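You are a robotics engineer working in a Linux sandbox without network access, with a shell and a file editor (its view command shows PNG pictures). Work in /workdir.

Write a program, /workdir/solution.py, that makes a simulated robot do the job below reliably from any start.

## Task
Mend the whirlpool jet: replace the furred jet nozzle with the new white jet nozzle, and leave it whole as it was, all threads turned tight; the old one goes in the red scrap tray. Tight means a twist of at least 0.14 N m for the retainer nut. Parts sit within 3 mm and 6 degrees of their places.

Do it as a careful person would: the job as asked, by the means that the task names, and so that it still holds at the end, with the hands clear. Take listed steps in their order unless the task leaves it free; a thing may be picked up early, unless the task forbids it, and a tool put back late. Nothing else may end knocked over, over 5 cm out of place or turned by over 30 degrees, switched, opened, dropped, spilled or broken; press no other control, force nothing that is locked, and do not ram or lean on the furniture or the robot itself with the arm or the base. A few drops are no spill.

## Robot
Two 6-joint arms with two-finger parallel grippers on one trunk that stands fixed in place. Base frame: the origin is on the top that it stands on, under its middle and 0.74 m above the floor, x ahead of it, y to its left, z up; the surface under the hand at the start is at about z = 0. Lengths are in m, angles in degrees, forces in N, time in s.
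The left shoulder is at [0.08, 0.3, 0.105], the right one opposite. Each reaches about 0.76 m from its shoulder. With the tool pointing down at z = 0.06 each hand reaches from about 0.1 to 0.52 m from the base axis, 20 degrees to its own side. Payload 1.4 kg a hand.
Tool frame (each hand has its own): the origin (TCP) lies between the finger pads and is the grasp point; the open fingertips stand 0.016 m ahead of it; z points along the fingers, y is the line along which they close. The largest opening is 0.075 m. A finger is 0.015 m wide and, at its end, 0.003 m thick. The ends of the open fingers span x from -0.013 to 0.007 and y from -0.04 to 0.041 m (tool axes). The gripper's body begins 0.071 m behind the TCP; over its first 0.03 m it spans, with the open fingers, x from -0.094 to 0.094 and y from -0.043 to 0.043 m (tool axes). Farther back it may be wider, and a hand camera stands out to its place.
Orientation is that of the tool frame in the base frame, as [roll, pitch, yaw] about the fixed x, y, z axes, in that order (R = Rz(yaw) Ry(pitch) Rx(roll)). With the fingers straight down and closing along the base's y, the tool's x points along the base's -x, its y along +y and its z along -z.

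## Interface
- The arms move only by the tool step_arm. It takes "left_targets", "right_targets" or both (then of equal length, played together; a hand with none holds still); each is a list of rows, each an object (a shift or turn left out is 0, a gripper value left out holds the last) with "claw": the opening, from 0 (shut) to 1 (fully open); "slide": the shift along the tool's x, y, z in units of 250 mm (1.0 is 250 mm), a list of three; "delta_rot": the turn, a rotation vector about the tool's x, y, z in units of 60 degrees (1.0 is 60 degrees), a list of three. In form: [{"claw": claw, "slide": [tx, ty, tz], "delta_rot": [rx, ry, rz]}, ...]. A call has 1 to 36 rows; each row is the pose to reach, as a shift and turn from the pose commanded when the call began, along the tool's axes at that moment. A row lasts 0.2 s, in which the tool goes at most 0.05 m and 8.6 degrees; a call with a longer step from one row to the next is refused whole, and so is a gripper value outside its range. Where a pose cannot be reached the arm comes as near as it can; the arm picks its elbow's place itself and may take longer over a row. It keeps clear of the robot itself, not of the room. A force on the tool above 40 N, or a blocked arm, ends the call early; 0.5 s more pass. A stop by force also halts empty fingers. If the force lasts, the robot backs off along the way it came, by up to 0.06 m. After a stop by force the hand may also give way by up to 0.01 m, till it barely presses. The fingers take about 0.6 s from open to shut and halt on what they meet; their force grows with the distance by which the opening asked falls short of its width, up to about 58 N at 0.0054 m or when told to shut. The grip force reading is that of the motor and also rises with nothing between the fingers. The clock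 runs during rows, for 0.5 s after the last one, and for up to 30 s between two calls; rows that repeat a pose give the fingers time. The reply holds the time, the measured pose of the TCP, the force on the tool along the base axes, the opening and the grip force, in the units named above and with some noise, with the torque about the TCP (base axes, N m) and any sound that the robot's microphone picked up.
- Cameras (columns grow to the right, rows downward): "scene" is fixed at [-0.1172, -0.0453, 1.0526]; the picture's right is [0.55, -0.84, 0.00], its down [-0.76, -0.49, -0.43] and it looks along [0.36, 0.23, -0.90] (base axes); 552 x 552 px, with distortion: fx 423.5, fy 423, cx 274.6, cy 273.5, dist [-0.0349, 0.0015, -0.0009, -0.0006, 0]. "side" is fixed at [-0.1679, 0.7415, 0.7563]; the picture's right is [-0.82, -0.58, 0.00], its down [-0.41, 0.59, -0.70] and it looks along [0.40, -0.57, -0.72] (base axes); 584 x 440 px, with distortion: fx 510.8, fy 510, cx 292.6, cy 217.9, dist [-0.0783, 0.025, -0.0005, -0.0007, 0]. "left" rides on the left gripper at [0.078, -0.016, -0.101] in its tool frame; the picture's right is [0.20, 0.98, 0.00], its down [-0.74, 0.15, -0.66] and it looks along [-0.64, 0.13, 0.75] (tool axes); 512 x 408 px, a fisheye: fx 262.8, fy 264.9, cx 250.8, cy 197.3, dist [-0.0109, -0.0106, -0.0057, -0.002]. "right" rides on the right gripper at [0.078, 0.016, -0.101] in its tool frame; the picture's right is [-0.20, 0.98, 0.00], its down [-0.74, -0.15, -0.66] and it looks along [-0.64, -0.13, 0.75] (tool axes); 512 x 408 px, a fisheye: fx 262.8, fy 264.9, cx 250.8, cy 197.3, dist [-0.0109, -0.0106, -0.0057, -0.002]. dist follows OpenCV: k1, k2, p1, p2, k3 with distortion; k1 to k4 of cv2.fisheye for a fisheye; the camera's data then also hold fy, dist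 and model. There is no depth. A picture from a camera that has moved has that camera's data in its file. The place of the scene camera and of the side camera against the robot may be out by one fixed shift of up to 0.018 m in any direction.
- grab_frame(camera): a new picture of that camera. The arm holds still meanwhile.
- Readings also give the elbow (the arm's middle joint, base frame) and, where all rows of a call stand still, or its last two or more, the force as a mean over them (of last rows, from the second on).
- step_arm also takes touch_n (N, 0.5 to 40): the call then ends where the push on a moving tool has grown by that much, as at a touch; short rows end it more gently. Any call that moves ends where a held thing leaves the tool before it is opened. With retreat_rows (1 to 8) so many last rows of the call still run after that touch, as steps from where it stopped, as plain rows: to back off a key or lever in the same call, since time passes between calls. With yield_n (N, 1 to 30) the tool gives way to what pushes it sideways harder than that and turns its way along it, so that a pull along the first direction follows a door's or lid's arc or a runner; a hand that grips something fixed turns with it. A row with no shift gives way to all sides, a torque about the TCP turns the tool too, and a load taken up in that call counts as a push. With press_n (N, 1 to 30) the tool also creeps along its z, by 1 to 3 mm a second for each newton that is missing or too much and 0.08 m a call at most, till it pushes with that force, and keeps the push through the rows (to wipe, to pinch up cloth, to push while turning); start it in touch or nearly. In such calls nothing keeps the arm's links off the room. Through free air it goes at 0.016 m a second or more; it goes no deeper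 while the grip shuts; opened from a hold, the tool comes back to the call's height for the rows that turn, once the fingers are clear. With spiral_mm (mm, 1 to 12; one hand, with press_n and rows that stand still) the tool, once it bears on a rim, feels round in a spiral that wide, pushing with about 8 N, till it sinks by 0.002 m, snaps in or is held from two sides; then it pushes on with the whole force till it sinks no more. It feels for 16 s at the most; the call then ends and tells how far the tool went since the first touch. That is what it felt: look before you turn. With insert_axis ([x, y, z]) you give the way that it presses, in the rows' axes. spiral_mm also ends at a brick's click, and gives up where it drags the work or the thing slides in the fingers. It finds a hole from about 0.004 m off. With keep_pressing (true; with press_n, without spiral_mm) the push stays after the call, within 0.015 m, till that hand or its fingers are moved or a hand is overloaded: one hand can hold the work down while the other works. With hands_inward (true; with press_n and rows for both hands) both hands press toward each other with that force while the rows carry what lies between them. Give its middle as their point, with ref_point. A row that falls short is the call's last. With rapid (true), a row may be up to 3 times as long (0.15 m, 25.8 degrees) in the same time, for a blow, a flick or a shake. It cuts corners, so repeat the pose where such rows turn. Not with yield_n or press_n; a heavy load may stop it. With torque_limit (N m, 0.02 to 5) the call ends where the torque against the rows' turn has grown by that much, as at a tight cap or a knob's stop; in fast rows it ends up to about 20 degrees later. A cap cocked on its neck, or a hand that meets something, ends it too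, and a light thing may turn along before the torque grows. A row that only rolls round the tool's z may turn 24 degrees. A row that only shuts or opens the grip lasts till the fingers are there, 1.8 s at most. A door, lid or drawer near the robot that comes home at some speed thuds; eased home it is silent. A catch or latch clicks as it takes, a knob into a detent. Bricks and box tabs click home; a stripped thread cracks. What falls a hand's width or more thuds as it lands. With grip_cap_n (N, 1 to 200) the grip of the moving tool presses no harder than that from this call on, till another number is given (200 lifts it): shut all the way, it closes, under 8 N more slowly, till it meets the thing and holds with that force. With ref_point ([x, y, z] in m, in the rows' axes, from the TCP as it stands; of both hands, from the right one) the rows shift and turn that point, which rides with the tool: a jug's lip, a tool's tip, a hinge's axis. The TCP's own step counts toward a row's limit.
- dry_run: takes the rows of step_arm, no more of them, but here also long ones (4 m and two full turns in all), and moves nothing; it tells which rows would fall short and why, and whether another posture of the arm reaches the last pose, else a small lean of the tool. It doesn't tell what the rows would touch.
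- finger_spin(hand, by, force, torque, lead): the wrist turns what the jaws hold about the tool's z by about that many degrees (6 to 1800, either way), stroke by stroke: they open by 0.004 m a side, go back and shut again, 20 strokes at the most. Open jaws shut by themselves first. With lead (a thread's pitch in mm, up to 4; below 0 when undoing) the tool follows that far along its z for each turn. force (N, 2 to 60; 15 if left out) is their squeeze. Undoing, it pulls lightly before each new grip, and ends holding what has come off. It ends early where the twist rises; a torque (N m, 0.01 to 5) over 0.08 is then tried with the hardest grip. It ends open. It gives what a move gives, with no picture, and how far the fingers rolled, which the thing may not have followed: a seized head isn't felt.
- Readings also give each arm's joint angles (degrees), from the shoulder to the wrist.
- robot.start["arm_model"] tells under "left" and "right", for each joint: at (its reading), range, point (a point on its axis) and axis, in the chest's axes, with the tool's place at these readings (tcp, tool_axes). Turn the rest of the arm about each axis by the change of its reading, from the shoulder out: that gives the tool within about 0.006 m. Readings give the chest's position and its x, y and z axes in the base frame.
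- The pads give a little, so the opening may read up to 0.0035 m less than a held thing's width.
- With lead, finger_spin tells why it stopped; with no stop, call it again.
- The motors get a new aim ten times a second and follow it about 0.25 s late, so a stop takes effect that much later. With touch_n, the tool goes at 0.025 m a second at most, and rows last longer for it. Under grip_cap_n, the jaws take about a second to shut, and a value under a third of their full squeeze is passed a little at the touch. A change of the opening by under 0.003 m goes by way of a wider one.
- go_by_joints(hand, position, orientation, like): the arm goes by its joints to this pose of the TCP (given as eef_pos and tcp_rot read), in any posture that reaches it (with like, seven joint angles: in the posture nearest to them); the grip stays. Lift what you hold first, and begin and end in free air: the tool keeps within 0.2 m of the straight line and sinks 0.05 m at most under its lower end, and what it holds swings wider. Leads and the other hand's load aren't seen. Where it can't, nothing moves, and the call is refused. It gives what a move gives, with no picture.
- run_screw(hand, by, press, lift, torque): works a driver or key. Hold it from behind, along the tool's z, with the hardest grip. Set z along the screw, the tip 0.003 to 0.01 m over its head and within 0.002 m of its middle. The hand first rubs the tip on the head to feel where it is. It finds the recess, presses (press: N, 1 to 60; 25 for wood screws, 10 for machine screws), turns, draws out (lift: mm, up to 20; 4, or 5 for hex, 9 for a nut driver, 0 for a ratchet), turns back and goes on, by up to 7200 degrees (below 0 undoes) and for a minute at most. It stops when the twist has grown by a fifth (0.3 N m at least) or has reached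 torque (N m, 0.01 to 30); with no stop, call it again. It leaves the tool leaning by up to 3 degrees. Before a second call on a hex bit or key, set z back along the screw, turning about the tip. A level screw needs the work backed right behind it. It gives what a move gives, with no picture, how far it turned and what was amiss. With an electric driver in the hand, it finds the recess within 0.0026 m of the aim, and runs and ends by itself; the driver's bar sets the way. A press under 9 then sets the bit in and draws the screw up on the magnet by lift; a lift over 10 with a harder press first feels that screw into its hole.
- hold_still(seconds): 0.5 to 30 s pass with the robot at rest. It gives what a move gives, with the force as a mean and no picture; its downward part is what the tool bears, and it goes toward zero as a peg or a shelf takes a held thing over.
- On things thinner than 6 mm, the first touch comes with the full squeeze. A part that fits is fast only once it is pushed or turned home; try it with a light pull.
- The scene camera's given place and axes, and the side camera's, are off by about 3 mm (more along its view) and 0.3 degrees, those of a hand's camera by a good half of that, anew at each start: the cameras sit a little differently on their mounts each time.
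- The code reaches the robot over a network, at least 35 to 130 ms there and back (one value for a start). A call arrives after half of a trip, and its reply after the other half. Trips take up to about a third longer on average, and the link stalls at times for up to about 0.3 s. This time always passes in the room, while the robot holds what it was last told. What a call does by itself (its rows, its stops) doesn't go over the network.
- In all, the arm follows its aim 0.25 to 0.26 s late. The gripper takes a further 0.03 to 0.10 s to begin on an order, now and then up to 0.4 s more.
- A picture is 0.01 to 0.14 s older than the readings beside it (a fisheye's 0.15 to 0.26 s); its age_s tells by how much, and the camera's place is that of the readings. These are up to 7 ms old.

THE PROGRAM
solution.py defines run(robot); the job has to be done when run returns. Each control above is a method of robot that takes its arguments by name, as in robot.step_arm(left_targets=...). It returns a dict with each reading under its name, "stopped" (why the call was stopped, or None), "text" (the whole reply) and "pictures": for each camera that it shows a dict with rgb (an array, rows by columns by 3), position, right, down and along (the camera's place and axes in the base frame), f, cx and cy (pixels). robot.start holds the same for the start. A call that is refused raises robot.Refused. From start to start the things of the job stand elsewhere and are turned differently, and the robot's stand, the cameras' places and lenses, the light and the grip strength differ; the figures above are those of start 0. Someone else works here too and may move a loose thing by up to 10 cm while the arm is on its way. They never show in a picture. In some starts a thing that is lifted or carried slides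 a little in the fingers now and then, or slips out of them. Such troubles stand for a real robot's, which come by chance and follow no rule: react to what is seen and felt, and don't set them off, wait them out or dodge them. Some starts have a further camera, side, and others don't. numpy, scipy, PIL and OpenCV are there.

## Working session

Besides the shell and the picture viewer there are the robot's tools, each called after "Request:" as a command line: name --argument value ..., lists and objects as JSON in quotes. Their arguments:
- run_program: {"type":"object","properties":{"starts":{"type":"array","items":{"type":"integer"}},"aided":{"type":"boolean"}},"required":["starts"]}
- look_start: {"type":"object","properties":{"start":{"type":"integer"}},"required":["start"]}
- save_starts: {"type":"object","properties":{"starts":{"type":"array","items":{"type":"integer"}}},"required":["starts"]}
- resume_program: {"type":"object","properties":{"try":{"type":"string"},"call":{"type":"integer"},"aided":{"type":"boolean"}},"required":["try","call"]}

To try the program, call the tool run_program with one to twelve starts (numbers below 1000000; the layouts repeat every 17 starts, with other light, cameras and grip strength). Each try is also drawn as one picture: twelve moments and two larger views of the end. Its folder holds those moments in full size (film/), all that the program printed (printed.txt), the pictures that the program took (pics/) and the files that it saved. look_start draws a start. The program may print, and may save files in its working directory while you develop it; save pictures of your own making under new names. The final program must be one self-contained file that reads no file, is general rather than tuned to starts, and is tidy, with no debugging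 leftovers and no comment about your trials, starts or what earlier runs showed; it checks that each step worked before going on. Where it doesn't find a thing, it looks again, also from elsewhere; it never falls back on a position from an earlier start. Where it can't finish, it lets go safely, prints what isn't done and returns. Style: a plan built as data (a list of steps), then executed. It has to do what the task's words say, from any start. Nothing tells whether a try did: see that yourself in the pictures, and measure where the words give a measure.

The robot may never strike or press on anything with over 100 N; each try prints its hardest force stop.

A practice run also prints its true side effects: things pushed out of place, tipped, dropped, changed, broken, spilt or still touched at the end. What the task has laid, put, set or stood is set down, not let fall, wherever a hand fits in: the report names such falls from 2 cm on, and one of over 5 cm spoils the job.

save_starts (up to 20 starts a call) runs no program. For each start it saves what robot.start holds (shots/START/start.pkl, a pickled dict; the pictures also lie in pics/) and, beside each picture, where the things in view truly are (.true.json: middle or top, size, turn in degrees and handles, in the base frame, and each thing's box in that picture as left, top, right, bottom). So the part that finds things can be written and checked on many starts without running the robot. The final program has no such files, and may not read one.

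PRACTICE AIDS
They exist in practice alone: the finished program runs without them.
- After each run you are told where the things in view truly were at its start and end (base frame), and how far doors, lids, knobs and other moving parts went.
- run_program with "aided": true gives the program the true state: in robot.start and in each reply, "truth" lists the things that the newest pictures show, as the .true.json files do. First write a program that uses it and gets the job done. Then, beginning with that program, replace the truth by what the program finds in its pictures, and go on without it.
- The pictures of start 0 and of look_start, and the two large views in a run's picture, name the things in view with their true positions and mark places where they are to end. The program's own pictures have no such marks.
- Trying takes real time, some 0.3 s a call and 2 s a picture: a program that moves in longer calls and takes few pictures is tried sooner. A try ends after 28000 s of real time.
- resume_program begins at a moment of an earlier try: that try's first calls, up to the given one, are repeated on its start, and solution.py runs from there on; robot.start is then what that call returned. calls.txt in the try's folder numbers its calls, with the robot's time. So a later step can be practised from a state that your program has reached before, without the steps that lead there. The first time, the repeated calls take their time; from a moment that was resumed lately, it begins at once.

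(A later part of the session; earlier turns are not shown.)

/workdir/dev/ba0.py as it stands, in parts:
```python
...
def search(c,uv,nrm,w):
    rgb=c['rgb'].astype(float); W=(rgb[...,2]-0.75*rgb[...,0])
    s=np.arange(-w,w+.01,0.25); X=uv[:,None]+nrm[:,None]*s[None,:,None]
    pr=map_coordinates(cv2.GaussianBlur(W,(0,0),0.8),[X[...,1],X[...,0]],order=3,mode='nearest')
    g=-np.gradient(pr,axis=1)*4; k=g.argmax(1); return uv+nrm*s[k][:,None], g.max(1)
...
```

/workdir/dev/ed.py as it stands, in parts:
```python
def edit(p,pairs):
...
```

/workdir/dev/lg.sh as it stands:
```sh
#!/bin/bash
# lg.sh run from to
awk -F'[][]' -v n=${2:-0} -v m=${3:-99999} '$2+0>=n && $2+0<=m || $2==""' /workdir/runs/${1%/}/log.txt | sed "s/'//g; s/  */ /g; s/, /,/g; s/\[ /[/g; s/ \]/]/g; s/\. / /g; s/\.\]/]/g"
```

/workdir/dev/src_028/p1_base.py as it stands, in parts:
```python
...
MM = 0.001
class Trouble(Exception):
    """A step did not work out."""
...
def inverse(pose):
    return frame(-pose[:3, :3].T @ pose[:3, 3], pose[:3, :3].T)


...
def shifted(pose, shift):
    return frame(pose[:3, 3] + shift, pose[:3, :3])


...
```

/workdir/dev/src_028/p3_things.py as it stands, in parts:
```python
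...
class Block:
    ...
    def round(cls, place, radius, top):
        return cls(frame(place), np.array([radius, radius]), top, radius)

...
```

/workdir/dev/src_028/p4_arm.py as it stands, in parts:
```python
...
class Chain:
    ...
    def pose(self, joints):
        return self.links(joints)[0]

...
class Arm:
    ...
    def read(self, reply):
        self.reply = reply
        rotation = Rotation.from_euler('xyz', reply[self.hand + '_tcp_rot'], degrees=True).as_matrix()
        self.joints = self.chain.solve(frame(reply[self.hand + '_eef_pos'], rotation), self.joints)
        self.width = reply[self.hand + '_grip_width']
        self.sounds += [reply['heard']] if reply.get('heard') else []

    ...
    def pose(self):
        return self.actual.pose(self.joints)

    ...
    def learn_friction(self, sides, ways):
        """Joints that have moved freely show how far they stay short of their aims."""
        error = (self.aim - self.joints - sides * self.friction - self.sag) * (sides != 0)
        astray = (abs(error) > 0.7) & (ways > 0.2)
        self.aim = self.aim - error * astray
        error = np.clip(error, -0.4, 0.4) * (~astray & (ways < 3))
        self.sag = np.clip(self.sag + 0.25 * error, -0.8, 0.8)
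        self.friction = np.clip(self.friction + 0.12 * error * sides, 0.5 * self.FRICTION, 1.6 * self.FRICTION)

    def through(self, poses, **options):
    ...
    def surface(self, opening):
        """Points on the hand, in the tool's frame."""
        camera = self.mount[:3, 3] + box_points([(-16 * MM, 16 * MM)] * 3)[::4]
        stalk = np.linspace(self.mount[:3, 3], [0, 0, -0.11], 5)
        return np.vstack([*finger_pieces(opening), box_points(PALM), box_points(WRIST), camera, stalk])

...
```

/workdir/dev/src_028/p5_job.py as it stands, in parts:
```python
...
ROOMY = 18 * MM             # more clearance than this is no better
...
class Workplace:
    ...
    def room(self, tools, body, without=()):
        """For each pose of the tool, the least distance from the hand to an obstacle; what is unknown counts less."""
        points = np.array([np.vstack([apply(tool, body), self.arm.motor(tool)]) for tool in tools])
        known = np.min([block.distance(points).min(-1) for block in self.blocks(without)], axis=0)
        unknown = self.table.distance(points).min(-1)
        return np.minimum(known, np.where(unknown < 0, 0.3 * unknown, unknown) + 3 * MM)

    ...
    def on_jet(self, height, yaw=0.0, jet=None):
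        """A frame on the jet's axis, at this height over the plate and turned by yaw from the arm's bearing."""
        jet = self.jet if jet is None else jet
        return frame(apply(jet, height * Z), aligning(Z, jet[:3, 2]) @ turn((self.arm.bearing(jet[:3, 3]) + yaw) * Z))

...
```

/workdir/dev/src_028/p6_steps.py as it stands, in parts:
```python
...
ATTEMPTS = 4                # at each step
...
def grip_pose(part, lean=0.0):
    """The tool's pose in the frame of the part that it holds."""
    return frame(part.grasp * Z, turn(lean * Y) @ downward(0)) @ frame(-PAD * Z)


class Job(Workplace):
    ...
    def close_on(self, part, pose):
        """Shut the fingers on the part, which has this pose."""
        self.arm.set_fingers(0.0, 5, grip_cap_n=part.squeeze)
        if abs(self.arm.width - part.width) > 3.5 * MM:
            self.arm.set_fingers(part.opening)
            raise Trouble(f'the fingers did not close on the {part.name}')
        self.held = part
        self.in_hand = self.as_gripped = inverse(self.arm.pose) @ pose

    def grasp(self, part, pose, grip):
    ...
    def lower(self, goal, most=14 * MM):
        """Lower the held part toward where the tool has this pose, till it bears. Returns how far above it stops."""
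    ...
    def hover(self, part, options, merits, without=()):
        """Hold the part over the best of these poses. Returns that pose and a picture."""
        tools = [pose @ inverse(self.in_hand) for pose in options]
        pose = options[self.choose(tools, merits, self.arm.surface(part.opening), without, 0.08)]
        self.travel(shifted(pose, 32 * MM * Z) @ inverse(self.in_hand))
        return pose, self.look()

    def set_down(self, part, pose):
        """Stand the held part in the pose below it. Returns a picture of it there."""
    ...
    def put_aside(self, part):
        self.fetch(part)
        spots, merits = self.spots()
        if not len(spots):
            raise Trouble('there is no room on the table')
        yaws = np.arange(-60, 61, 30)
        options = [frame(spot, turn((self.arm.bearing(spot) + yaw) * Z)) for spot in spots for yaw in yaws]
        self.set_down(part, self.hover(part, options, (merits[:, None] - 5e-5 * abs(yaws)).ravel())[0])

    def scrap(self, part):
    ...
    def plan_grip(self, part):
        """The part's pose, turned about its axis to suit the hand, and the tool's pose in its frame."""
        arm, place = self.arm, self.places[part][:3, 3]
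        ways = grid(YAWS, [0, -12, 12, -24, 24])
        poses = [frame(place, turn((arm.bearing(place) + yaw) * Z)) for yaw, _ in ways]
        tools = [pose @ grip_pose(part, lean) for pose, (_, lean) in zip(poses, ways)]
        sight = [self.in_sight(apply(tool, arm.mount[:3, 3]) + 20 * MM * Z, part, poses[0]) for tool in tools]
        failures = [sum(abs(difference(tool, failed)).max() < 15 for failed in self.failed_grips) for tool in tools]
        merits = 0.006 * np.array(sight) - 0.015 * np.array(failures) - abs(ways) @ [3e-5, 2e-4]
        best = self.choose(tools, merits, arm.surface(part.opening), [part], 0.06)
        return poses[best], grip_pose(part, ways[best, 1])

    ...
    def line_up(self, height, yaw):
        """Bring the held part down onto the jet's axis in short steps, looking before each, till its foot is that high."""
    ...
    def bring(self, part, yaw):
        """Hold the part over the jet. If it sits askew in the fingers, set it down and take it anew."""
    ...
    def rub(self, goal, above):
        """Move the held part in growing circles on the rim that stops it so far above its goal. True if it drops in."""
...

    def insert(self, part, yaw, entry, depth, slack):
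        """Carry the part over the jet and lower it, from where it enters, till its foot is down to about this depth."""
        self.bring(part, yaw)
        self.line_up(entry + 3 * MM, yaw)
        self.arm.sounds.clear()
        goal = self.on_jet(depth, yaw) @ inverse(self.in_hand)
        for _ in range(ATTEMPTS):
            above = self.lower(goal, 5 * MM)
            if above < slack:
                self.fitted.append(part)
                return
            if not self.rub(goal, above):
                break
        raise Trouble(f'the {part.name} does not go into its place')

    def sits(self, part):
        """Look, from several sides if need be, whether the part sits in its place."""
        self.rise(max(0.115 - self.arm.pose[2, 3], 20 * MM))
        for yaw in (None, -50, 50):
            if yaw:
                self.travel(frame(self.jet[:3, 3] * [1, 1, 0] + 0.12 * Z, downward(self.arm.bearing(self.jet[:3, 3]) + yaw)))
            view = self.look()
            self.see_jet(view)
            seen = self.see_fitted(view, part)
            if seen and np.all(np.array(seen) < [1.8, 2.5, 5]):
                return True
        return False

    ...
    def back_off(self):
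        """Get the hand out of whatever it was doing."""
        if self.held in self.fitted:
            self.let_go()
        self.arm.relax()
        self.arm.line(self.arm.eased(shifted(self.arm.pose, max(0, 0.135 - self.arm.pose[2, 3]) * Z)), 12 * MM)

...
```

```bash
cd /workdir && dev/lg.sh 028_start50 300 372 | cut -c1-210 | grep -v "fit_part.*,0\.[0-3]"
```

```text
[301] mv t364 n5 <[283.8 134 113.5] z[-0.3 -0.2] y146> lag [-0.1 -0.3 0.8 -0.5 0.1 0.1] F [2.7 -1.9 2.6] Tz -0.05 w 13.9 
[302] look S[280 137 61]/-90/0 W[282 137 95]/163/1 N[377 258 11]/-149/0 R[196 -1 17]/-121/0 F[94 141 22]/-120/0 T[93 137 13]/-19/0
[302] fit_part (white nozzle) -> (<[283.5 134.5 76.2] z[0.9 0.2] y-34>,0.837)
[302] in_hand <[1 -0.1 35.1] z[0.6 0.2] y-179>
[302] jet <[281.8 135.2 55.8] z[-0.1 0.3] y-0> held <[1 -0.5 22.6] z[0 0.3] y-34>
[304] mv t367 n7 <[282.9 134.2 108] z[-0.3 -0] y146> lag [-0.1 -0.3 0.6 -0.3 0 0.1] F [2.5 -1.7 2.6] Tz -0.06 w 13.9 
[306] mv t369 n6 <[282.3 134.8 103] z[-0.4 0] y146> lag [-0.1 -0.2 0.5 -0.4 0.1 0.3] F [2.9 -1.8 2.8] Tz -0.03 w 13.9 
[308] mv t371 n6 <[282.4 134.7 100.8] z[-0.4 0] y146> lag [-0.1 0.8 1 -1 0.1 0.1] F [1.6 -1.1 6.1] Tz -0.04 w 13.9 
[310] mv t373 n7 <[282.4 134.6 100.6] z[-0.4 0] y146> lag [-0.1 0.8 1.7 -1.8 0.1 0.2] F [3.1 -2 9.6] Tz -0.04 w 13.9 
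[310] lower () -> 0.000818
[311] mv t374 n2 <[282.1 135.1 101.3] z[-0.5 0.1] y146> lag [0 -0.3 -0.1 -0.2 0.1 0.3] F [-2 0.8 0.5] Tz -0.07 w 13.9 
[312] mv t375 n3 <[282.1 135.3 101.3] z[-0.4 0] y146> lag [0 -0.2 -0.2 -0.1 0.1 0.3] F [0.1 -0.3 -0.2] Tz -0.06 w 31.7 
[314] mv t377 n6 <[282.2 136.2 121] z[-0.6 0.2] y146> lag [0.1 -1.4 -1 0.3 0.1 0.3] F [0.2 -0.5 -3.6] Tz -0.06 w 31.7 
[315] look S[280 137 61]/-90/0 W[280 138 83]/163/0 N[377 258 11]/-149/0 R[196 -1 17]/-121/0 F[94 141 22]/-120/0 T[93 137 13]/-19/0
[315] jet <[281.9 136 55.9] z[0.4 -0.1] y0> held 
[315] fit_part (white nozzle) -> (<[283.6 135.7 61.8] z[-0 0.1] y-35>,0.608)
[315] see_fitted (white nozzle) -> (0.1,0.373,0.493)
[315] sits (white nozzle) -> True
[315] ===== screw the retainer nut on tight
[316] plan_grip (retainer nut) -> (<[377.2 258.8 -0.7] z[0 0] y-16>,<[-2.1 0 20.3] z[11.9 0] y180>)
[320] mv t380 n5 <[282.2 136.7 129.4] z[-0.7 0.2] y146> lag [0 -0.4 -1 0.4 0.1 0.2] F [-3.8 2.2 -4.3] Tz -0.03 w 74.6 
[322] mv t383 n11 <[377.4 260.5 128.8] z[0.4 0.1] y134> lag [-0.2 0.9 -1.5 0.9 -0.1 0.2] F [-7.7 1.2 -3.9] Tz -0.07 w 74.6 
[324] mv t385 n6 <[378.9 258.2 83.1] z[0.5 0.1] y133> lag [0.2 0.6 0.3 0.4 0.1 0.2] F [0.7 0.6 2.5] Tz -0.02 w 74.6 
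[325] look S[280 137 61]/-90/0 W[280 138 83]/163/0 N[377 258 11]/-149/0 R[196 -1 17]/-121/0 F[94 141 22]/-120/0
[325] fit_part (retainer nut) -> (<[377.4 257.9 -2.3] z[0.2 -0.2] y0>,0.757)
[325] confirm (retainer nut) -> True
[326] plan_grip (retainer nut) -> (<[377.4 257.9 -2.3] z[0 0] y-16>,<[-2.1 0 20.3] z[11.9 0] y180>)
[329] mv t389 n9 <[370.9 258.2 83.4] z[10.7 -2.9] y165> lag [-0.5 -1.1 0.5 -1.3 -0.8 -0.4] F [6.1 -1.5 1.5] Tz 0.08 w 68.2 
[331] mv t391 n7 <[377.1 259.3 45.1] z[11.9 -2.9] y163> lag [-0.1 0.7 0.8 -0.4 -0.1 0.7] F [0.1 -0.7 3.3] Tz 0.07 w 68.2 
[332] look S[280 137 61]/-90/0 W[280 138 83]/163/0 N[377 258 11]/-149/0 R[196 -1 17]/-121/0 F[94 141 22]/-120/0
[332] fit_part (retainer nut) -> (<[377.8 258.8 -1.7] z[0.2 -0.6] y0>,0.79)
[334] mv t394 n9 <[375.6 259.4 19.2] z[11.4 -3] y164> lag [-0.5 0.6 0.8 -0.8 -1 0.6] F [0 -1.1 3.1] Tz -0.03 w 68.2 
[335] mv t397 n5 <[375.4 260.1 18.5] z[11.2 -3.2] y164> lag [-0.2 0.5 0.8 -0.7 -0.7 0.6] F [-0.5 -0.6 3.2] Tz -0.10 w 47.6 
[337] mv t399 n8 <[374.1 260.7 47.6] z[10.5 -3] y164> lag [-0.1 -1.7 -0.8 0 -0.2 0.3] F [-0.7 -0.1 -4.6] Tz -0.01 w 47.6 
[338] look S[280 137 61]/-90/0 W[280 138 83]/163/0 N[376 260 39]/-150/1 R[196 -1 17]/-121/0 F[94 141 22]/-120/0
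[338] fit_part (retainer nut) -> (<[377.4 260.5 27.1] z[0.8 -0.3] y-16>,0.732)
[338] in_hand <[0.5 0.6 20.4] z[-11.8 -0.1] y-180>
[342] mv t402 n5 <[374.5 260.6 69] z[10.4 -3] y164> lag [-0.1 -1.6 -0.6 0.2 -0.1 0.1] F [-0.4 -0.5 -4.1] Tz -0.06 w 47.6 
[344] mv t404 n6 <[386.4 268 69.3] z[11.8 -0.5] y177> lag [-0.4 0.6 -0.9 -0.7 0.1 -0.5] F [-6.5 -0.3 -1.8] Tz 0.03 w 47.6 
[346] mv t406 n5 <[386 268.3 50.4] z[11.7 -0.9] y175> lag [-0.1 0.5 0.4 -0.2 -0.8 0.8] F [-0.1 -0.3 2.4] Tz 0.07 w 47.6 
[347] look S[280 137 61]/-90/0 W[280 138 83]/163/0 N[388 268 43]/-139/0 R[196 -1 17]/-121/0 F[94 141 22]/-120/0
[347] fit_part (retainer nut) -> (<[390 268.3 29.8] z[-0.2 -0.4] y-5>,0.736)
[347] in_hand <[0.5 0.6 20.4] z[-11.8 -0.1] y-180>
[349] mv t408 n7 <[385.3 268.1 25.4] z[11.7 -0.8] y176> lag [-0.1 0.7 0.4 -0.4 -0.2 0.9] F [-0.8 -0.9 2.3] Tz -0.05 w 47.6 
[351] mv t410 n7 <[384.4 268 20.1] z[11.5 -0.7] y176> lag [-0.1 0.7 0.5 -0.8 -0.3 0.3] F [0.6 -0.3 2.8] Tz -0.04 w 47.6 
[353] mv t412 n7 <[385.2 268.2 18.1] z[11.6 -0.7] y176> lag [-0 0.9 1 -1.4 -0.2 0.2] F [0.6 -0.3 6.6] Tz 0.01 w 47.6 
[355] mv t414 n8 <[385.3 268.3 17.9] z[11.6 -0.7] y176> lag [0 1.3 1.7 -2.4 -0.2 0.3] F [2.2 -0.6 9.8] Tz 0.02 w 47.6 
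[355] lower () -> -0.00218
[356] mv t416 n2 <[385.3 268.2 18.6] z[11.6 -0.7] y176> lag [-0.1 -0.3 -0.2 -0 -0.2 0.3] F [0.4 0 0.9] Tz 0.05 w 47.6 
[357] mv t417 n3 <[385.5 268.3 18.8] z[11.6 -0.7] y176> lag [-0.1 -0.3 -0.1 -0.1 -0.2 0.3] F [-0.6 -0.5 -0.3] Tz -0.02 w 68.0 
[359] mv t419 n7 <[384.3 267.9 55.3] z[11.5 -0.7] y176> lag [-0.2 -1.4 -0.9 0.1 -0.2 0.3] F [0 -0.2 -3.7] Tz -0.02 w 68.0 
[360] look S[280 137 61]/-90/0 W[280 138 83]/163/0 N[388 268 11]/-138/0 R[196 -1 17]/-121/0 F[94 141 22]/-120/0
[360] fit_part (retainer nut) -> (<[388.7 268.3 -1] z[0.1 -0.2] y0>,0.829)
[361] plan_grip (retainer nut) -> (<[388.7 268.3 -1] z[0 0] y-4>,<[-2.1 0 20.3] z[11.9 0] y180>)
[365] mv t422 n6 <[382 268.8 87.2] z[11.2 -0.7] y176> lag [0 -1.1 -0.9 -0.1 -0.2 0.3] F [-0.7 -0.4 -3.9] Tz 0.08 w 75.1 
[367] mv t424 n6 <[348.9 271.2 87.6] z[-1.1 0.3] y176> lag [-0.2 0.7 -0.7 -0.9 -0.4 0.2] F [-7.4 0.4 -2.1] Tz -0.05 w 75.1 
[368] look S[280 137 61]/-90/0 W[280 138 83]/163/0 N[388 268 11]/-138/0 R[196 -1 17]/-121/0 F[94 141 22]/-120/0
[368] fit_part (retainer nut) -> (<[388.5 268.3 -2.5] z[0.3 -0.3] y0>,0.869)
[368] confirm (retainer nut) -> True
[369] plan_grip (retainer nut) -> (<[388.5 268.3 -2.5] z[0 0] y-4>,<[-2.1 0 20.3] z[11.9 0] y180>)
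[372] mv t428 n7 <[395.1 267.8 86.7] z[14 -0.9] y176> lag [-0.4 -1.2 0.4 1.8 -0.3 0.2] F [5.8 -0.7 0.9] Tz -0.04 w 67.8 
```

```bash
cd /workdir && grep -E "mv t|=====" runs/028_start48/log.txt | sed -E 's/^\[([0-9]+)\].* lag \[ *([-0-9.]+) .*/\1:\2/' | tr '\n' ' ' | fold -w 220; echo; for s in 39 42 47 49 50 51 52; do python3 - <<EOF
import re,numpy as np
L=[np.array(re.search(r'lag \[([^\]]*)\]',l)[1].split(),float) for l in open('runs/028_start$s/log.txt') if ' lag [' in l]
L=np.array(L); n=len(L)
print($s,[np.round(np.median(L[i:i+n//4],0),1).tolist() for i in range(0,n-n//4+1,n//4)])
EOF
done
```

```text
[0] ===== find the jet 4:0. 6:0.2 [7] ===== survey the bench 10:-0.1 12:-0.1 17:-0. 19:-0.1 23:-0.2 25:-0.5 30:-0.6 32:-0.6 36:-0.5 [37] ===== find the scrap tray [37] ===== find the white nozzle 42:-0.5 44:-1. [45] ====
= pull the trim ring off 48:-0.4 50:-1.1 52:-1.2 55:-1.1 57:-1.2 59:-1.2 61:-1.3 62:-1.2 64:-0.8 [64] ===== put the trim ring aside 68:-0.6 70:-1.2 73:-1.5 75:-1.2 77:-1.2 78:-1. 79:-1. 81:-0.6 [82] ===== unscrew the ret
ainer nut 85:-0.6 87:-1.3 89:-1.3 92:-1.3 94:-1.2 95:-1.3 98:-1.3 100:-1.1 101:-0.9 102:-0.9 105:-0.9 107:-1.3 109:-1.3 110:-1.3 113:-1.4 115:-0.9 116:-0.8 117:-0.9 120:-0.9 122:-1.2 124:-1.2 125:-1.3 128:-1.3 130:-1. 13
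1:-0.9 132:-0.9 135:-0.8 137:-1.1 138:-1.1 141:-1.2 143:-1. 144:-0.9 145:-0.9 148:-0.9 150:-1.1 151:-1.1 154:-1.1 156:-1.1 157:-0.9 158:-0.9 161:-0.6 163:-1. 165:-1.1 166:-1.1 169:-1.3 171:-1. 173:-1. [173] ===== put the
 retainer nut aside 177:-0.6 179:-1.2 182:-1.2 184:-1.3 186:-1.3 187:-1. 188:-1. 190:-0.8 [191] ===== take the furred nozzle out 194:-0.6 196:-1. 199:-1.3 201:-1.3 203:-1.2 205:-1.2 206:-1.2 208:-0.9 [208] ===== put the 
furred nozzle in the scrap tray 212:-1.4 214:-1.3 220:-1.4 222:-1.3 225:-1.2 227:-1.3 229:-1.3 231:-1.3 232:-1. 233:-0.9 235:-1.1 [236] ===== seat the white nozzle 241:-1.2 243:-1.5 248:-1.5 250:-1.6 253:-1.3 255:-1.2 25
7:-1.4 259:-1.5 261:-1.5 262:-1.4 264:-1. 268:-0.8 270:-1.4 273:-1.4 276:-1.5 279:-1.5 282:-1.4 285:-1.4 288:-1.4 291:-1.3 294:-1.3 297:-1.3 300:-1.3 302:-1.4 304:-1.3 306:-1.3 307:-1. 308:-1. 310:-0.8 [311] ===== screw 
the retainer nut on tight 316:-0.9 318:-1. 320:-1.4 325:-1.6 327:-1.7 330:-1.6 332:-1.7 334:-1.7 336:-1.6 338:-1.6 340:-1.7 341:-1.7 343:-1.2 347:-0.9 349:-1.4 352:-1.4 355:-1.4 358:-1.3 361:-1.4 363:-1.3 365:-1.4 367:-1
.5 369:-1.4 371:-1.4 372:-1.1 374:-0.9 [374] ===== screw the retainer nut on tight 377:-1.3 380:-1.5 383:-1.4 386:-1.5 389:-1.3 392:-1.4 395:-1.3 398:-1.3 400:-1.3 402:-1.4 404:-1.4 406:-1.6 408:-1.7 409:-1.1 411:-1. [41
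1] ===== screw the retainer nut on tight 414:-1.4 417:-1.4 420:-1.1 423:-1.2 426:-1.1 428:-1.3 430:-1.4 432:-1.3 434:-1.5 436:-1.8 437:-1.1 439:-1. [439] ===== screw the retainer nut on tight 442:-1.4 445:-1.5 448:-1.4 4
51:-1.4 454:-1.4 457:-1.1 460:-0.9 463:-1. 465:-1.2 467:-1.3 469:-1.3 471:-1.4 473:-1.6 475:-1.6 476:-1.1 478:-0.9 482:-1.1 484:-1.7 487:-1.7 489:-1.8 490:-1.3 492:-1.2 496:-1.7 498:-1.9 501:-2.1 503:-2.1 505:-2. 506:-1.
1 507:-1.5 509:-1.3 511:-1.2 513:-1.1 515:-1. 
39 [[0.0, -0.3, 0.5, 0.6, -0.5, -0.3], [-0.5, 0.4, 0.0, 0.5, -0.6, -0.1], [-0.4, 0.4, -0.2, 0.4, -0.7, 0.0], [-0.1, 0.0, -0.1, 0.4, -0.7, 0.1]]
42 [[-0.0, -0.1, 0.4, 0.3, 0.1, 0.0], [0.5, 0.0, -0.1, 0.2, 0.1, -0.1], [1.0, 0.2, 0.2, -0.6, -0.2, 0.1], [1.0, -0.2, -0.2, -0.5, -0.4, 0.6]]
47 [[-0.2, -0.2, 0.0, 0.6, 0.1, 0.0], [0.0, -0.1, 0.0, 0.6, 0.2, -0.2], [0.6, -0.6, 0.8, 0.1, -0.5, -0.2], [0.2, -0.4, 0.4, 0.3, -0.5, -0.2]]
49 [[-0.2, -0.3, -0.5, 0.0, 0.1, 0.1], [-0.1, -0.4, -0.2, -0.1, 0.0, -0.1], [-0.3, -0.7, 0.0, 0.2, 0.1, -0.1], [-0.2, -0.8, 0.2, 0.2, 0.0, 0.1]]
50 [[0.0, 0.1, 0.0, -0.3, 0.1, -0.1], [0.0, 0.5, -0.1, -0.8, -0.2, 0.3], [0.1, 1.4, -0.7, -0.9, -0.4, 0.5], [-0.1, 1.6, -0.7, -0.8, -0.4, 0.7]]
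51 [[-0.2, -0.2, 0.3, 0.1, 0.1, 0.0], [0.0, -0.1, 0.2, 0.2, 0.3, 0.0], [-0.1, -0.2, 0.0, 0.6, 0.4, -0.1], [0.1, -0.2, 0.1, 0.7, -0.3, 0.0]]
52 [[-0.2, -0.0, -0.1, 0.2, 0.0, 0.0], [0.1, 0.1, -0.1, 0.2, 0.1, -0.2], [0.8, -0.2, 0.4, 0.4, 0.2, 0.2], [0.8, -0.1, 0.4, 0.4, 0.3, 0.1]]
```

```bash
cd /workdir && dev/lg.sh 028_start49 470 530 | cut -c1-190 | sed -E 's/ W\[[^ ]* [^ ]* [^ ]*//; s/ F\[[0-9]+ [0-9]+ 22.*//' ; sed -n 1,75p src/p3_things.py
```

```text
[470] look S[280 137 61]/-90/0 N[280 137 74]/-31/0 R[282 135 132]/-80/1
[470] fit_part (trim ring) -> (<[285.3 132.2 114.5] z[-0.4 -0.2] y-35>,0.81)
[470] in_hand <[-0.3 0.3 25.2] z[-0.2 -0.1] y179>
[470] jet <[283 134.3 55.4] z[0.4 0.1] y1> held <[1.7 -2.2 59.8] z[-0.9 -0.1] y-36>
[472] mv t583 n11 <[284.4 132 122.4] z[0.3 -0.5] y144> lag [-0.6 -0.8 0.9 0.3 -0.6 -0.6] F [1.5 -2.7 2.3] Tz 0.07 w 54.8 
[473] look S[280 137 61]/-90/0 N[280 137 74]/-31/0 R[282 135 114]/-81/1
[473] fit_part (trim ring) -> (<[285.1 131.4 96.2] z[0 0.2] y-35>,0.819)
[473] in_hand <[-0.3 0.3 25.2] z[-0.2 -0.1] y179>
[473] jet <[282.8 134 55.1] z[0.2 0.1] y1> held <[1.9 -2.7 41.8] z[-0.3 0.2] y-36>
[475] mv t585 n7 <[284.4 132.2 117.1] z[0.4 -0.5] y145> lag [-0.5 -1.9 1 0.1 -0 -0] F [4.5 -4.2 2.6] Tz 0.00 w 54.8 
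[476] look S[280 137 61]/-90/0 N[280 137 74]/-31/0 R[282 135 109]/-81/1
[476] fit_part (trim ring) -> (<[285.2 131.6 91.2] z[-0.1 0.1] y-35>,0.783)
[476] in_hand <[-0.3 0.3 25.2] z[-0.2 -0.1] y179>
[476] jet <[283 134.1 55.6] z[-0.2 0.3] y1> held <[2.1 -2.7 36.3] z[-0.1 0] y-36>
[478] mv t587 n6 <[283.3 133.1 111.7] z[0.2 -0.4] y145> lag [-0.5 -2.3 1.1 -0 0 0.1] F [4.6 -4.1 1.7] Tz -0.01 w 54.8 
[479] look S[280 137 61]/-90/0 N[280 137 74]/-31/0 R[281 136 103]/-81/1
[479] fit_part (trim ring) -> (<[283.9 132.7 85.8] z[0.1 -0] y-35>,0.772)
[479] in_hand <[-0.3 0.3 25.2] z[-0.2 -0.1] y179>
[479] jet <[282.9 134.2 55.9] z[-0.3 0.3] y1> held <[1 -1.7 30.4] z[0.1 -0.2] y-36>
[481] mv t590 n8 <[283.5 132.8 119.9] z[0.4 -0.4] y144> lag [-0.6 -2.3 -0.8 1.1 -0.1 0.1] F [-0.1 0.2 -4.4] Tz -0.05 w 54.8 
[482] look S[280 137 61]/-90/0 N[280 137 74]/-31/0 R[282 135 111]/-81/1
[482] fit_part (trim ring) -> (<[283.9 132.3 93.9] z[-0.1 0.1] y-35>,0.81)
[482] in_hand <[-0.3 0.3 25.2] z[-0.2 -0.1] y179>
[482] jet <[282.3 134.4 55.9] z[0 0.2] y1> held <[1.5 -2.2 38.7] z[-0.3 0] y-36>
[484] mv t592 n6 <[282.6 134 116.2] z[0.2 -0.4] y145> lag [-0.4 -2 0.9 0.2 0.1 0.2] F [4.9 -4.6 2.6] Tz 0.02 w 54.8 
[485] look S[280 137 61]/-90/0 N[280 137 74]/-31/0 R[280 137 107]/-81/1
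[485] fit_part (trim ring) -> (<[282.9 133.7 90] z[0.1 -0] y-35>,0.764)
[485] in_hand <[-0.3 0.3 25.2] z[-0.2 -0.1] y179>
[485] jet <[282.8 134.4 55.6] z[-0.1 0.2] y1> held <[-0 -0.9 35] z[0 -0.1] y-36>
[487] mv t594 n6 <[283.1 133.7 112] z[0.2 -0.4] y145> lag [-0.5 -1.1 1.1 0.1 0.1 0.1] F [1.6 -1.9 2] Tz -0.09 w 54.8 
[488] look S[280 137 61]/-90/0 N[280 137 74]/-31/0 R[281 136 104]/-81/1
[488] fit_part (trim ring) -> (<[283.3 133 86.2] z[0.1 0] y-35>,0.757)
[488] in_hand <[-0.3 0.3 25.2] z[-0.2 -0.1] y179>
[488] jet <[282.7 134 55.5] z[-0.1 0.1] y1> held <[0.5 -1 31.4] z[-0.1 0.1] y-36>
[490] mv t597 n7 <[283.6 133.4 109.9] z[0.3 -0.5] y145> lag [-0.4 -0.9 1.7 -0.3 0 0.1] F [4 -4.2 6.8] Tz 0.02 w 54.8 
[490] lower () -> 0.0262
[492] mv t600 n16 <[283.7 133.2 109.5] z[0 -0.4] y145> lag [-0.4 0.2 -0.1 -0.2 0.1 0.1] F [-5.8 3.2 0.3] Tz -0.02 w 54.8 
[494] mv t604 n16 <[284 133.2 109.3] z[-0.5 -0.1] y145> lag [-0.4 -0.2 0.2 -0.7 0 -0] F [-6.3 3.4 -0.1] Tz -0.01 w 54.8 
[496] mv t608 n16 <[283.8 133.2 109.4] z[-0.2 -0.1] y145> lag [-0.5 0.2 -0.3 -0.5 -0.1 -0.7] F [-7 3.4 0.3] Tz 0.09 w 54.8 
[498] mv t612 n16 <[284 133.3 109.2] z[-0.4 0.2] y144> lag [-0.6 0.2 -0.3 -0.7 -0.2 -0.6] F [-6.9 3.8 -0.2] Tz 0.07 w 54.8 
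[498] rub () -> False
[498] snap the trim ring on: the trim ring does not go into its place
[499] mv t613 n2 <[283.5 133.2 109.7] z[-0.5 0.3] y144> lag [-0.2 -0.8 0.1 0.4 -0 -0] F [-2.8 1.7 0] Tz 0.00 w 54.8 
[501] mv t615 n7 <[284.3 132.8 135.6] z[-0.4 0.1] y144> lag [-0.1 -0.8 -0.7 1 0.1 0.1] F [-5.2 3.2 -4.5] Tz -0.02 w 54.8 
[501] ===== snap the trim ring on
[504] mv t617 n5 <[285.6 131.6 141.2] z[0.1 -0.2] y144> lag [-0.2 -0.7 -0.5 1.1 -0 -0] F [-5.5 3.7 -4.4] Tz -0.01 w 54.8 
[506] mv t618 n5 <[282.7 133.3 136.4] z[-0.4 0.1] y144> lag [-0.3 -2.6 1 0.2 -0 -0] F [5.8 -3.7 2] Tz 0.01 w 54.8 
[507] look S[280 137 61]/-90/0 N[280 137 74]/-31/0 R[281 137 128]/-81/0
[507] fit_part (trim ring) -> (<[282.9 133 110.4] z[0.7 -0.6] y-35>,0.794)
[507] in_hand <[-0.3 0.3 25.2] z[-0.2 -0.1] y179>
[507] jet <[282.3 133.7 55.8] z[0.1 0.3] y1> held <[0.3 -1 55.3] z[0.3 -0.7] y-36>
[509] mv t621 n9 <[282.1 134.2 123.2] z[0.5 -0.6] y145> lag [-0.6 -1.4 1 0.2 -0.8 0] F [5.8 -4.4 2.3] Tz -0.04 w 54.8 
[510] look S[280 137 61]/-90/0 N[280 137 74]/-31/0 R[280 137 115]/-81/1
[510] fit_part (trim ring) -> (<[282.4 133.6 97.4] z[-0.1 0.2] y-35>,0.797)
[510] in_hand <[-0.3 0.3 25.2] z[-0.2 -0.1] y179>
[510] jet <[282.4 134.1 55.9] z[-0.1 0.4] y1> held <[-0 -0.7 42.1] z[-0.3 0] y-36>
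[512] mv t624 n7 <[282 134.6 116.7] z[0.5 -0.5] y145> lag [-0.5 0.4 0.9 0.3 -0.2 0.1] F [0.4 -1 2.8] Tz -0.02 w 54.8 
[513] look S[280 137 61]/-90/0 N[280 137 74]/-31/0 R[280 137 109]/-81/1
[513] fit_part (trim ring) -> (<[282.5 134 90.8] z[-0 0] y-35>,0.776)
[513] in_hand <[-0.3 0.3 25.2] z[-0.2 -0.1] y179>
[513] jet <[282.7 134.2 55.3] z[-0 -0] y1> held <[-0.3 -0.2 36.1] z[-0.3 0.3] y-36>
[515] mv t626 n6 <[281.7 134.4 112.2] z[0.1 -0.2] y145> lag [-0.3 0.4 1 0.1 -0.1 0.1] F [-0.4 0.5 2.1] Tz -0.08 w 54.8 
[516] look S[280 137 61]/-90/0 N[280 137 74]/-31/0 R[280 137 104]/-81/0
[516] fit_part (trim ring) -> (<[282 134 86.6] z[0.3 -0.2] y-35>,0.789)
[516] in_hand <[-0.3 0.3 25.2] z[-0.2 -0.1] y179>
[516] jet <[282.5 133.8 55.4] z[0.1 -0] y1> held <[-0.6 0.1 31.7] z[-0.1 0] y-36>
[518] mv t628 n7 <[282.7 133.5 108.4] z[0.3 -0.3] y145> lag [-0.2 0.5 1.1 0.2 -0.1 0.1] F [0.3 0.3 2.8] Tz -0.05 w 54.8 
[520] mv t630 n7 <[281.6 133.8 101.9] z[0.1 -0.2] y144> lag [-0.3 0.5 0.7 0.4 -0.1 0] F [0.2 -0.6 2.5] Tz -0.01 w 54.8 
[522] mv t632 n6 <[282.5 133.4 97.2] z[0.1 -0.2] y144> lag [-0.2 0.2 1.1 0.2 -0.1 0.1] F [0.3 -0.5 2.9] Tz 0.01 w 54.8 
[524] mv t634 n6 <[282.7 133.1 93.6] z[0.2 -0.3] y144> lag [-0.3 -0.6 1.3 0.1 -0.1 -0] F [2.5 -1.9 2.3] Tz 0.00 w 54.8 
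[526] mv t636 n7 <[282.1 134.2 87.7] z[-0 -0.1] y145> lag [-0.2 0.3 1.1 0 -0.1 0] F [0.8 -0.6 3] Tz 0.03 w 54.8 
[528] mv t638 n7 <[282.1 133.5 83.8] z[0.2 -0.3] y144> lag [-0.3 -0.5 1.1 0 -0.1 -0] F [2.4 -2.1 2.2] Tz 0.02 w 54.8 
[530] mv t640 n7 <[282.4 133.9 80.9] z[0.2 -0.4] y145> lag [-0.1 0.6 1.3 -0.1 0 0.1] F [0.9 -0.9 5.6] Tz 0.04 w 54.8 [heard: snap]
[530] lower () -> -0.0027


# ---------------------------------------------------------------- the things of the job

@dataclass(frozen=True)
class Part:
    """A round part. Its frame has the origin in the middle of its foot and z along its axis."""
    name: str
    walls: tuple        # (radius, from, to) of its cylinders
    rims: tuple         # (radius, height) of its sharp circular edges
    ball: tuple         # (radius, height) of its ball, if it has one
    face: tuple         # (radius, height) of a circle that shows its colour
    colour: str         # the colour map in which it stands out
    grasp: float        # height over its foot at which the pads hold it
    width: float        # across the place where it is held
    opening: float      # of the fingers on the way to it
    squeeze: float      # N
    seat: float         # height of its foot over the plate when it is in place

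    @property
    def height(self):
        return max(top for _, _, top in self.walls)

    @property
    def radius(self):
        return max([wall[0] for wall in self.walls] + list(self.ball[:1]))

    def contains(self, points, margin=0.0):
        radius, z = length(points[..., :2]), points[..., 2]
        inside = np.zeros(z.shape, bool)
        for wall, low, high in self.walls:
            inside |= (radius < wall + margin) & (z > low - margin) & (z < high + margin)
        if self.ball:
            inside |= (np.hypot(radius, z - self.ball[1]) < self.ball[0] + margin) & (z > -margin)
        return inside

    def outline(self, eye):
        """Points and tangents of the edges that show from the eye."""
        pieces = [circle(radius, height, int(radius / (0.45 * MM)) + 8) for radius, height in self.rims]
        for radius, low, high in self.walls:
            if length(eye[:2]) > 1.5 * radius:
                for side in (-1, 1):
                    edge = radius * turn((heading(eye) + side * np.degrees(np.arccos(radius / length(eye[:2])))) * Z) @ X
                    pieces.append(polyline(np.array([edge + low * Z, edge + high * Z]), 3 * MM))
        if self.ball:
            radius, middle = self.ball[0], self.ball[1] * Z
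            ahead = radius ** 2 / length(eye - middle)
            points, tangents = circle(np.sqrt(radius ** 2 - ahead ** 2), ahead, 44)
            facing = frame(middle, aligning(Z, eye - middle))
            pieces.append((apply(facing, points), tangents @ facing[:3, :3].T))
        points, tangents = joined(pieces)
        rays = points[:, None] + unit(eye - points)[:, None] * np.arange(1, 45)[:, None] * 1.5 * MM
        shown = ~self.contains(rays, -0.3 * MM).any(1) & (points[:, 2] > -1e-6)
        return points[shown], tangents[shown]

    @cached_property
    def hull(self):
        rings = [(radius, z) for radius, low, high in self.walls for z in (low, high)]
        if self.ball:
            radius, middle = self.ball
            rings += [(np.sqrt(radius ** 2 - (z - middle) ** 2), z) for z in np.linspace(0, middle + 0.8 * radius, 6)]
        return np.vstack([circle(radius, z, 24)[0] for radius, z in rings])


def millimetres(*rows):
    return tuple(tuple(value * MM for value in row) for row in rows)


def nozzle(name, colour):
    return Part(name, walls=millimetres((7.7, 19.5, 36)), rims=millimetres((7.7, 36), (4.5, 36)), ball=(13 * MM, 9 * MM),
                face=(8 * MM, 12 * MM), colour=colour, grasp=30 * MM, width=14 * MM, opening=32 * MM, squeeze=20,
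                seat=9 * MM)


RING = Part('trim ring', walls=millimetres((28.3, 3.2, 34), (31.8, 0, 3.2)),
```

```bash
cd /workdir && python3 - <<'EOF'
exec(open('dev/ed.py').read())
edit('src/p4_arm.py',[
("""        self.aim = self.aim - error * astray
        error = np.clip(error, -0.4, 0.4) * (~astray & (ways < 3))
        self.sag = np.clip(self.sag + 0.25 * error, -0.8, 0.8)
        self.friction = np.clip(self.friction + 0.12 * error * sides, 0.5 * self.FRICTION, 1.6 * self.FRICTION)
""","""        slight = np.clip(error, -0.4, 0.4) * (~astray & (ways < 3))
        sag = self.sag + 0.25 * slight
        self.sag = np.clip(sag, -0.8, 0.8)
        self.aim = self.aim - error * astray - (sag - self.sag)
        self.friction = np.clip(self.friction + 0.12 * slight * sides, 0.5 * self.FRICTION, 1.6 * self.FRICTION)
""")])
edit('src/p6_steps.py',[
('''        """Shut the fingers on the part, which has this pose."""''','''        """Shut the fingers on the part, which has this pose; they bring it to their middle."""'''),
("""        self.held = part
        self.in_hand = self.as_gripped = inverse(self.arm.pose) @ pose
""","""        met = inverse(self.arm.pose) @ pose
        self.held = part
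        self.in_hand = self.as_gripped = shifted(met, -met[1, 3] * Y)
"""),
("""        self.set_down(part, self.hover(part, options, (merits[:, None] - 5e-5 * abs(yaws)).ravel())[0])
""","""        upright = self.room([pose @ grip_pose(part) for pose in options], self.arm.surface(part.opening))
        merits = (merits[:, None] - 5e-5 * abs(yaws)).ravel() + 2 * np.minimum(upright - 8 * MM, 0)
        self.set_down(part, self.hover(part, options, merits)[0])
"""),
("""        merits = 0.006 * np.array(sight) - 0.015 * np.array(failures) - abs(ways) @ [3e-5, 2e-4]
""","""        merits = (0.006 * np.array(sight) - 0.015 * np.array(failures)
                  - ROOMY * (ways[:, 1] != 0) - abs(ways) @ [3e-5, 2e-4])
"""),
(("    def insert(self, part, yaw, entry, depth, slack):","    def sits(self, part):"),
'''    def enters(self, goal, slack):
        """Lower the held part till the tool is within slack of its goal, rubbing it off any rim. True if it gets there."""
        for _ in range(ATTEMPTS):
            above = self.lower(goal, 5 * MM)
            if above < slack or not self.rub(goal, above):
                break
        return above < slack

    def insert(self, part, yaw, entry, depth, slack):
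        """Carry the part over the jet and lower it, from where it enters, till its foot is down to about this depth."""
        self.bring(part, yaw)
        for _ in range(3):
            self.line_up(entry + 3 * MM, yaw)
            self.arm.sounds.clear()
            if self.enters(self.on_jet(depth, yaw) @ inverse(self.in_hand), slack):
                self.fitted.append(part)
                return
        self.back_off()
        self.put_aside(part)
        raise Trouble(f'the {part.name} does not go into its place')

'''),
])
EOF
cat dev/ed.py; grep -n "def sits" -B3 src/p6_steps.py; dev/mk.sh None
```

```text
def edit(p,pairs):
    p='/workdir/'+p; s=open(p).read()
    for a,b in pairs:
        if isinstance(a,tuple):
            i=s.index(a[0]); j=s.index(a[1],i) if a[1] else len(s); s=s[:i]+b+s[j:]
        else:
            assert s.count(a)==1,(p,a,s.count(a)); s=s.replace(a,b)
    open(p,'w').write(s)
409-        self.put_aside(part)
410-        raise Trouble(f'the {part.name} does not go into its place')
411-
412:    def sits(self, part):
```

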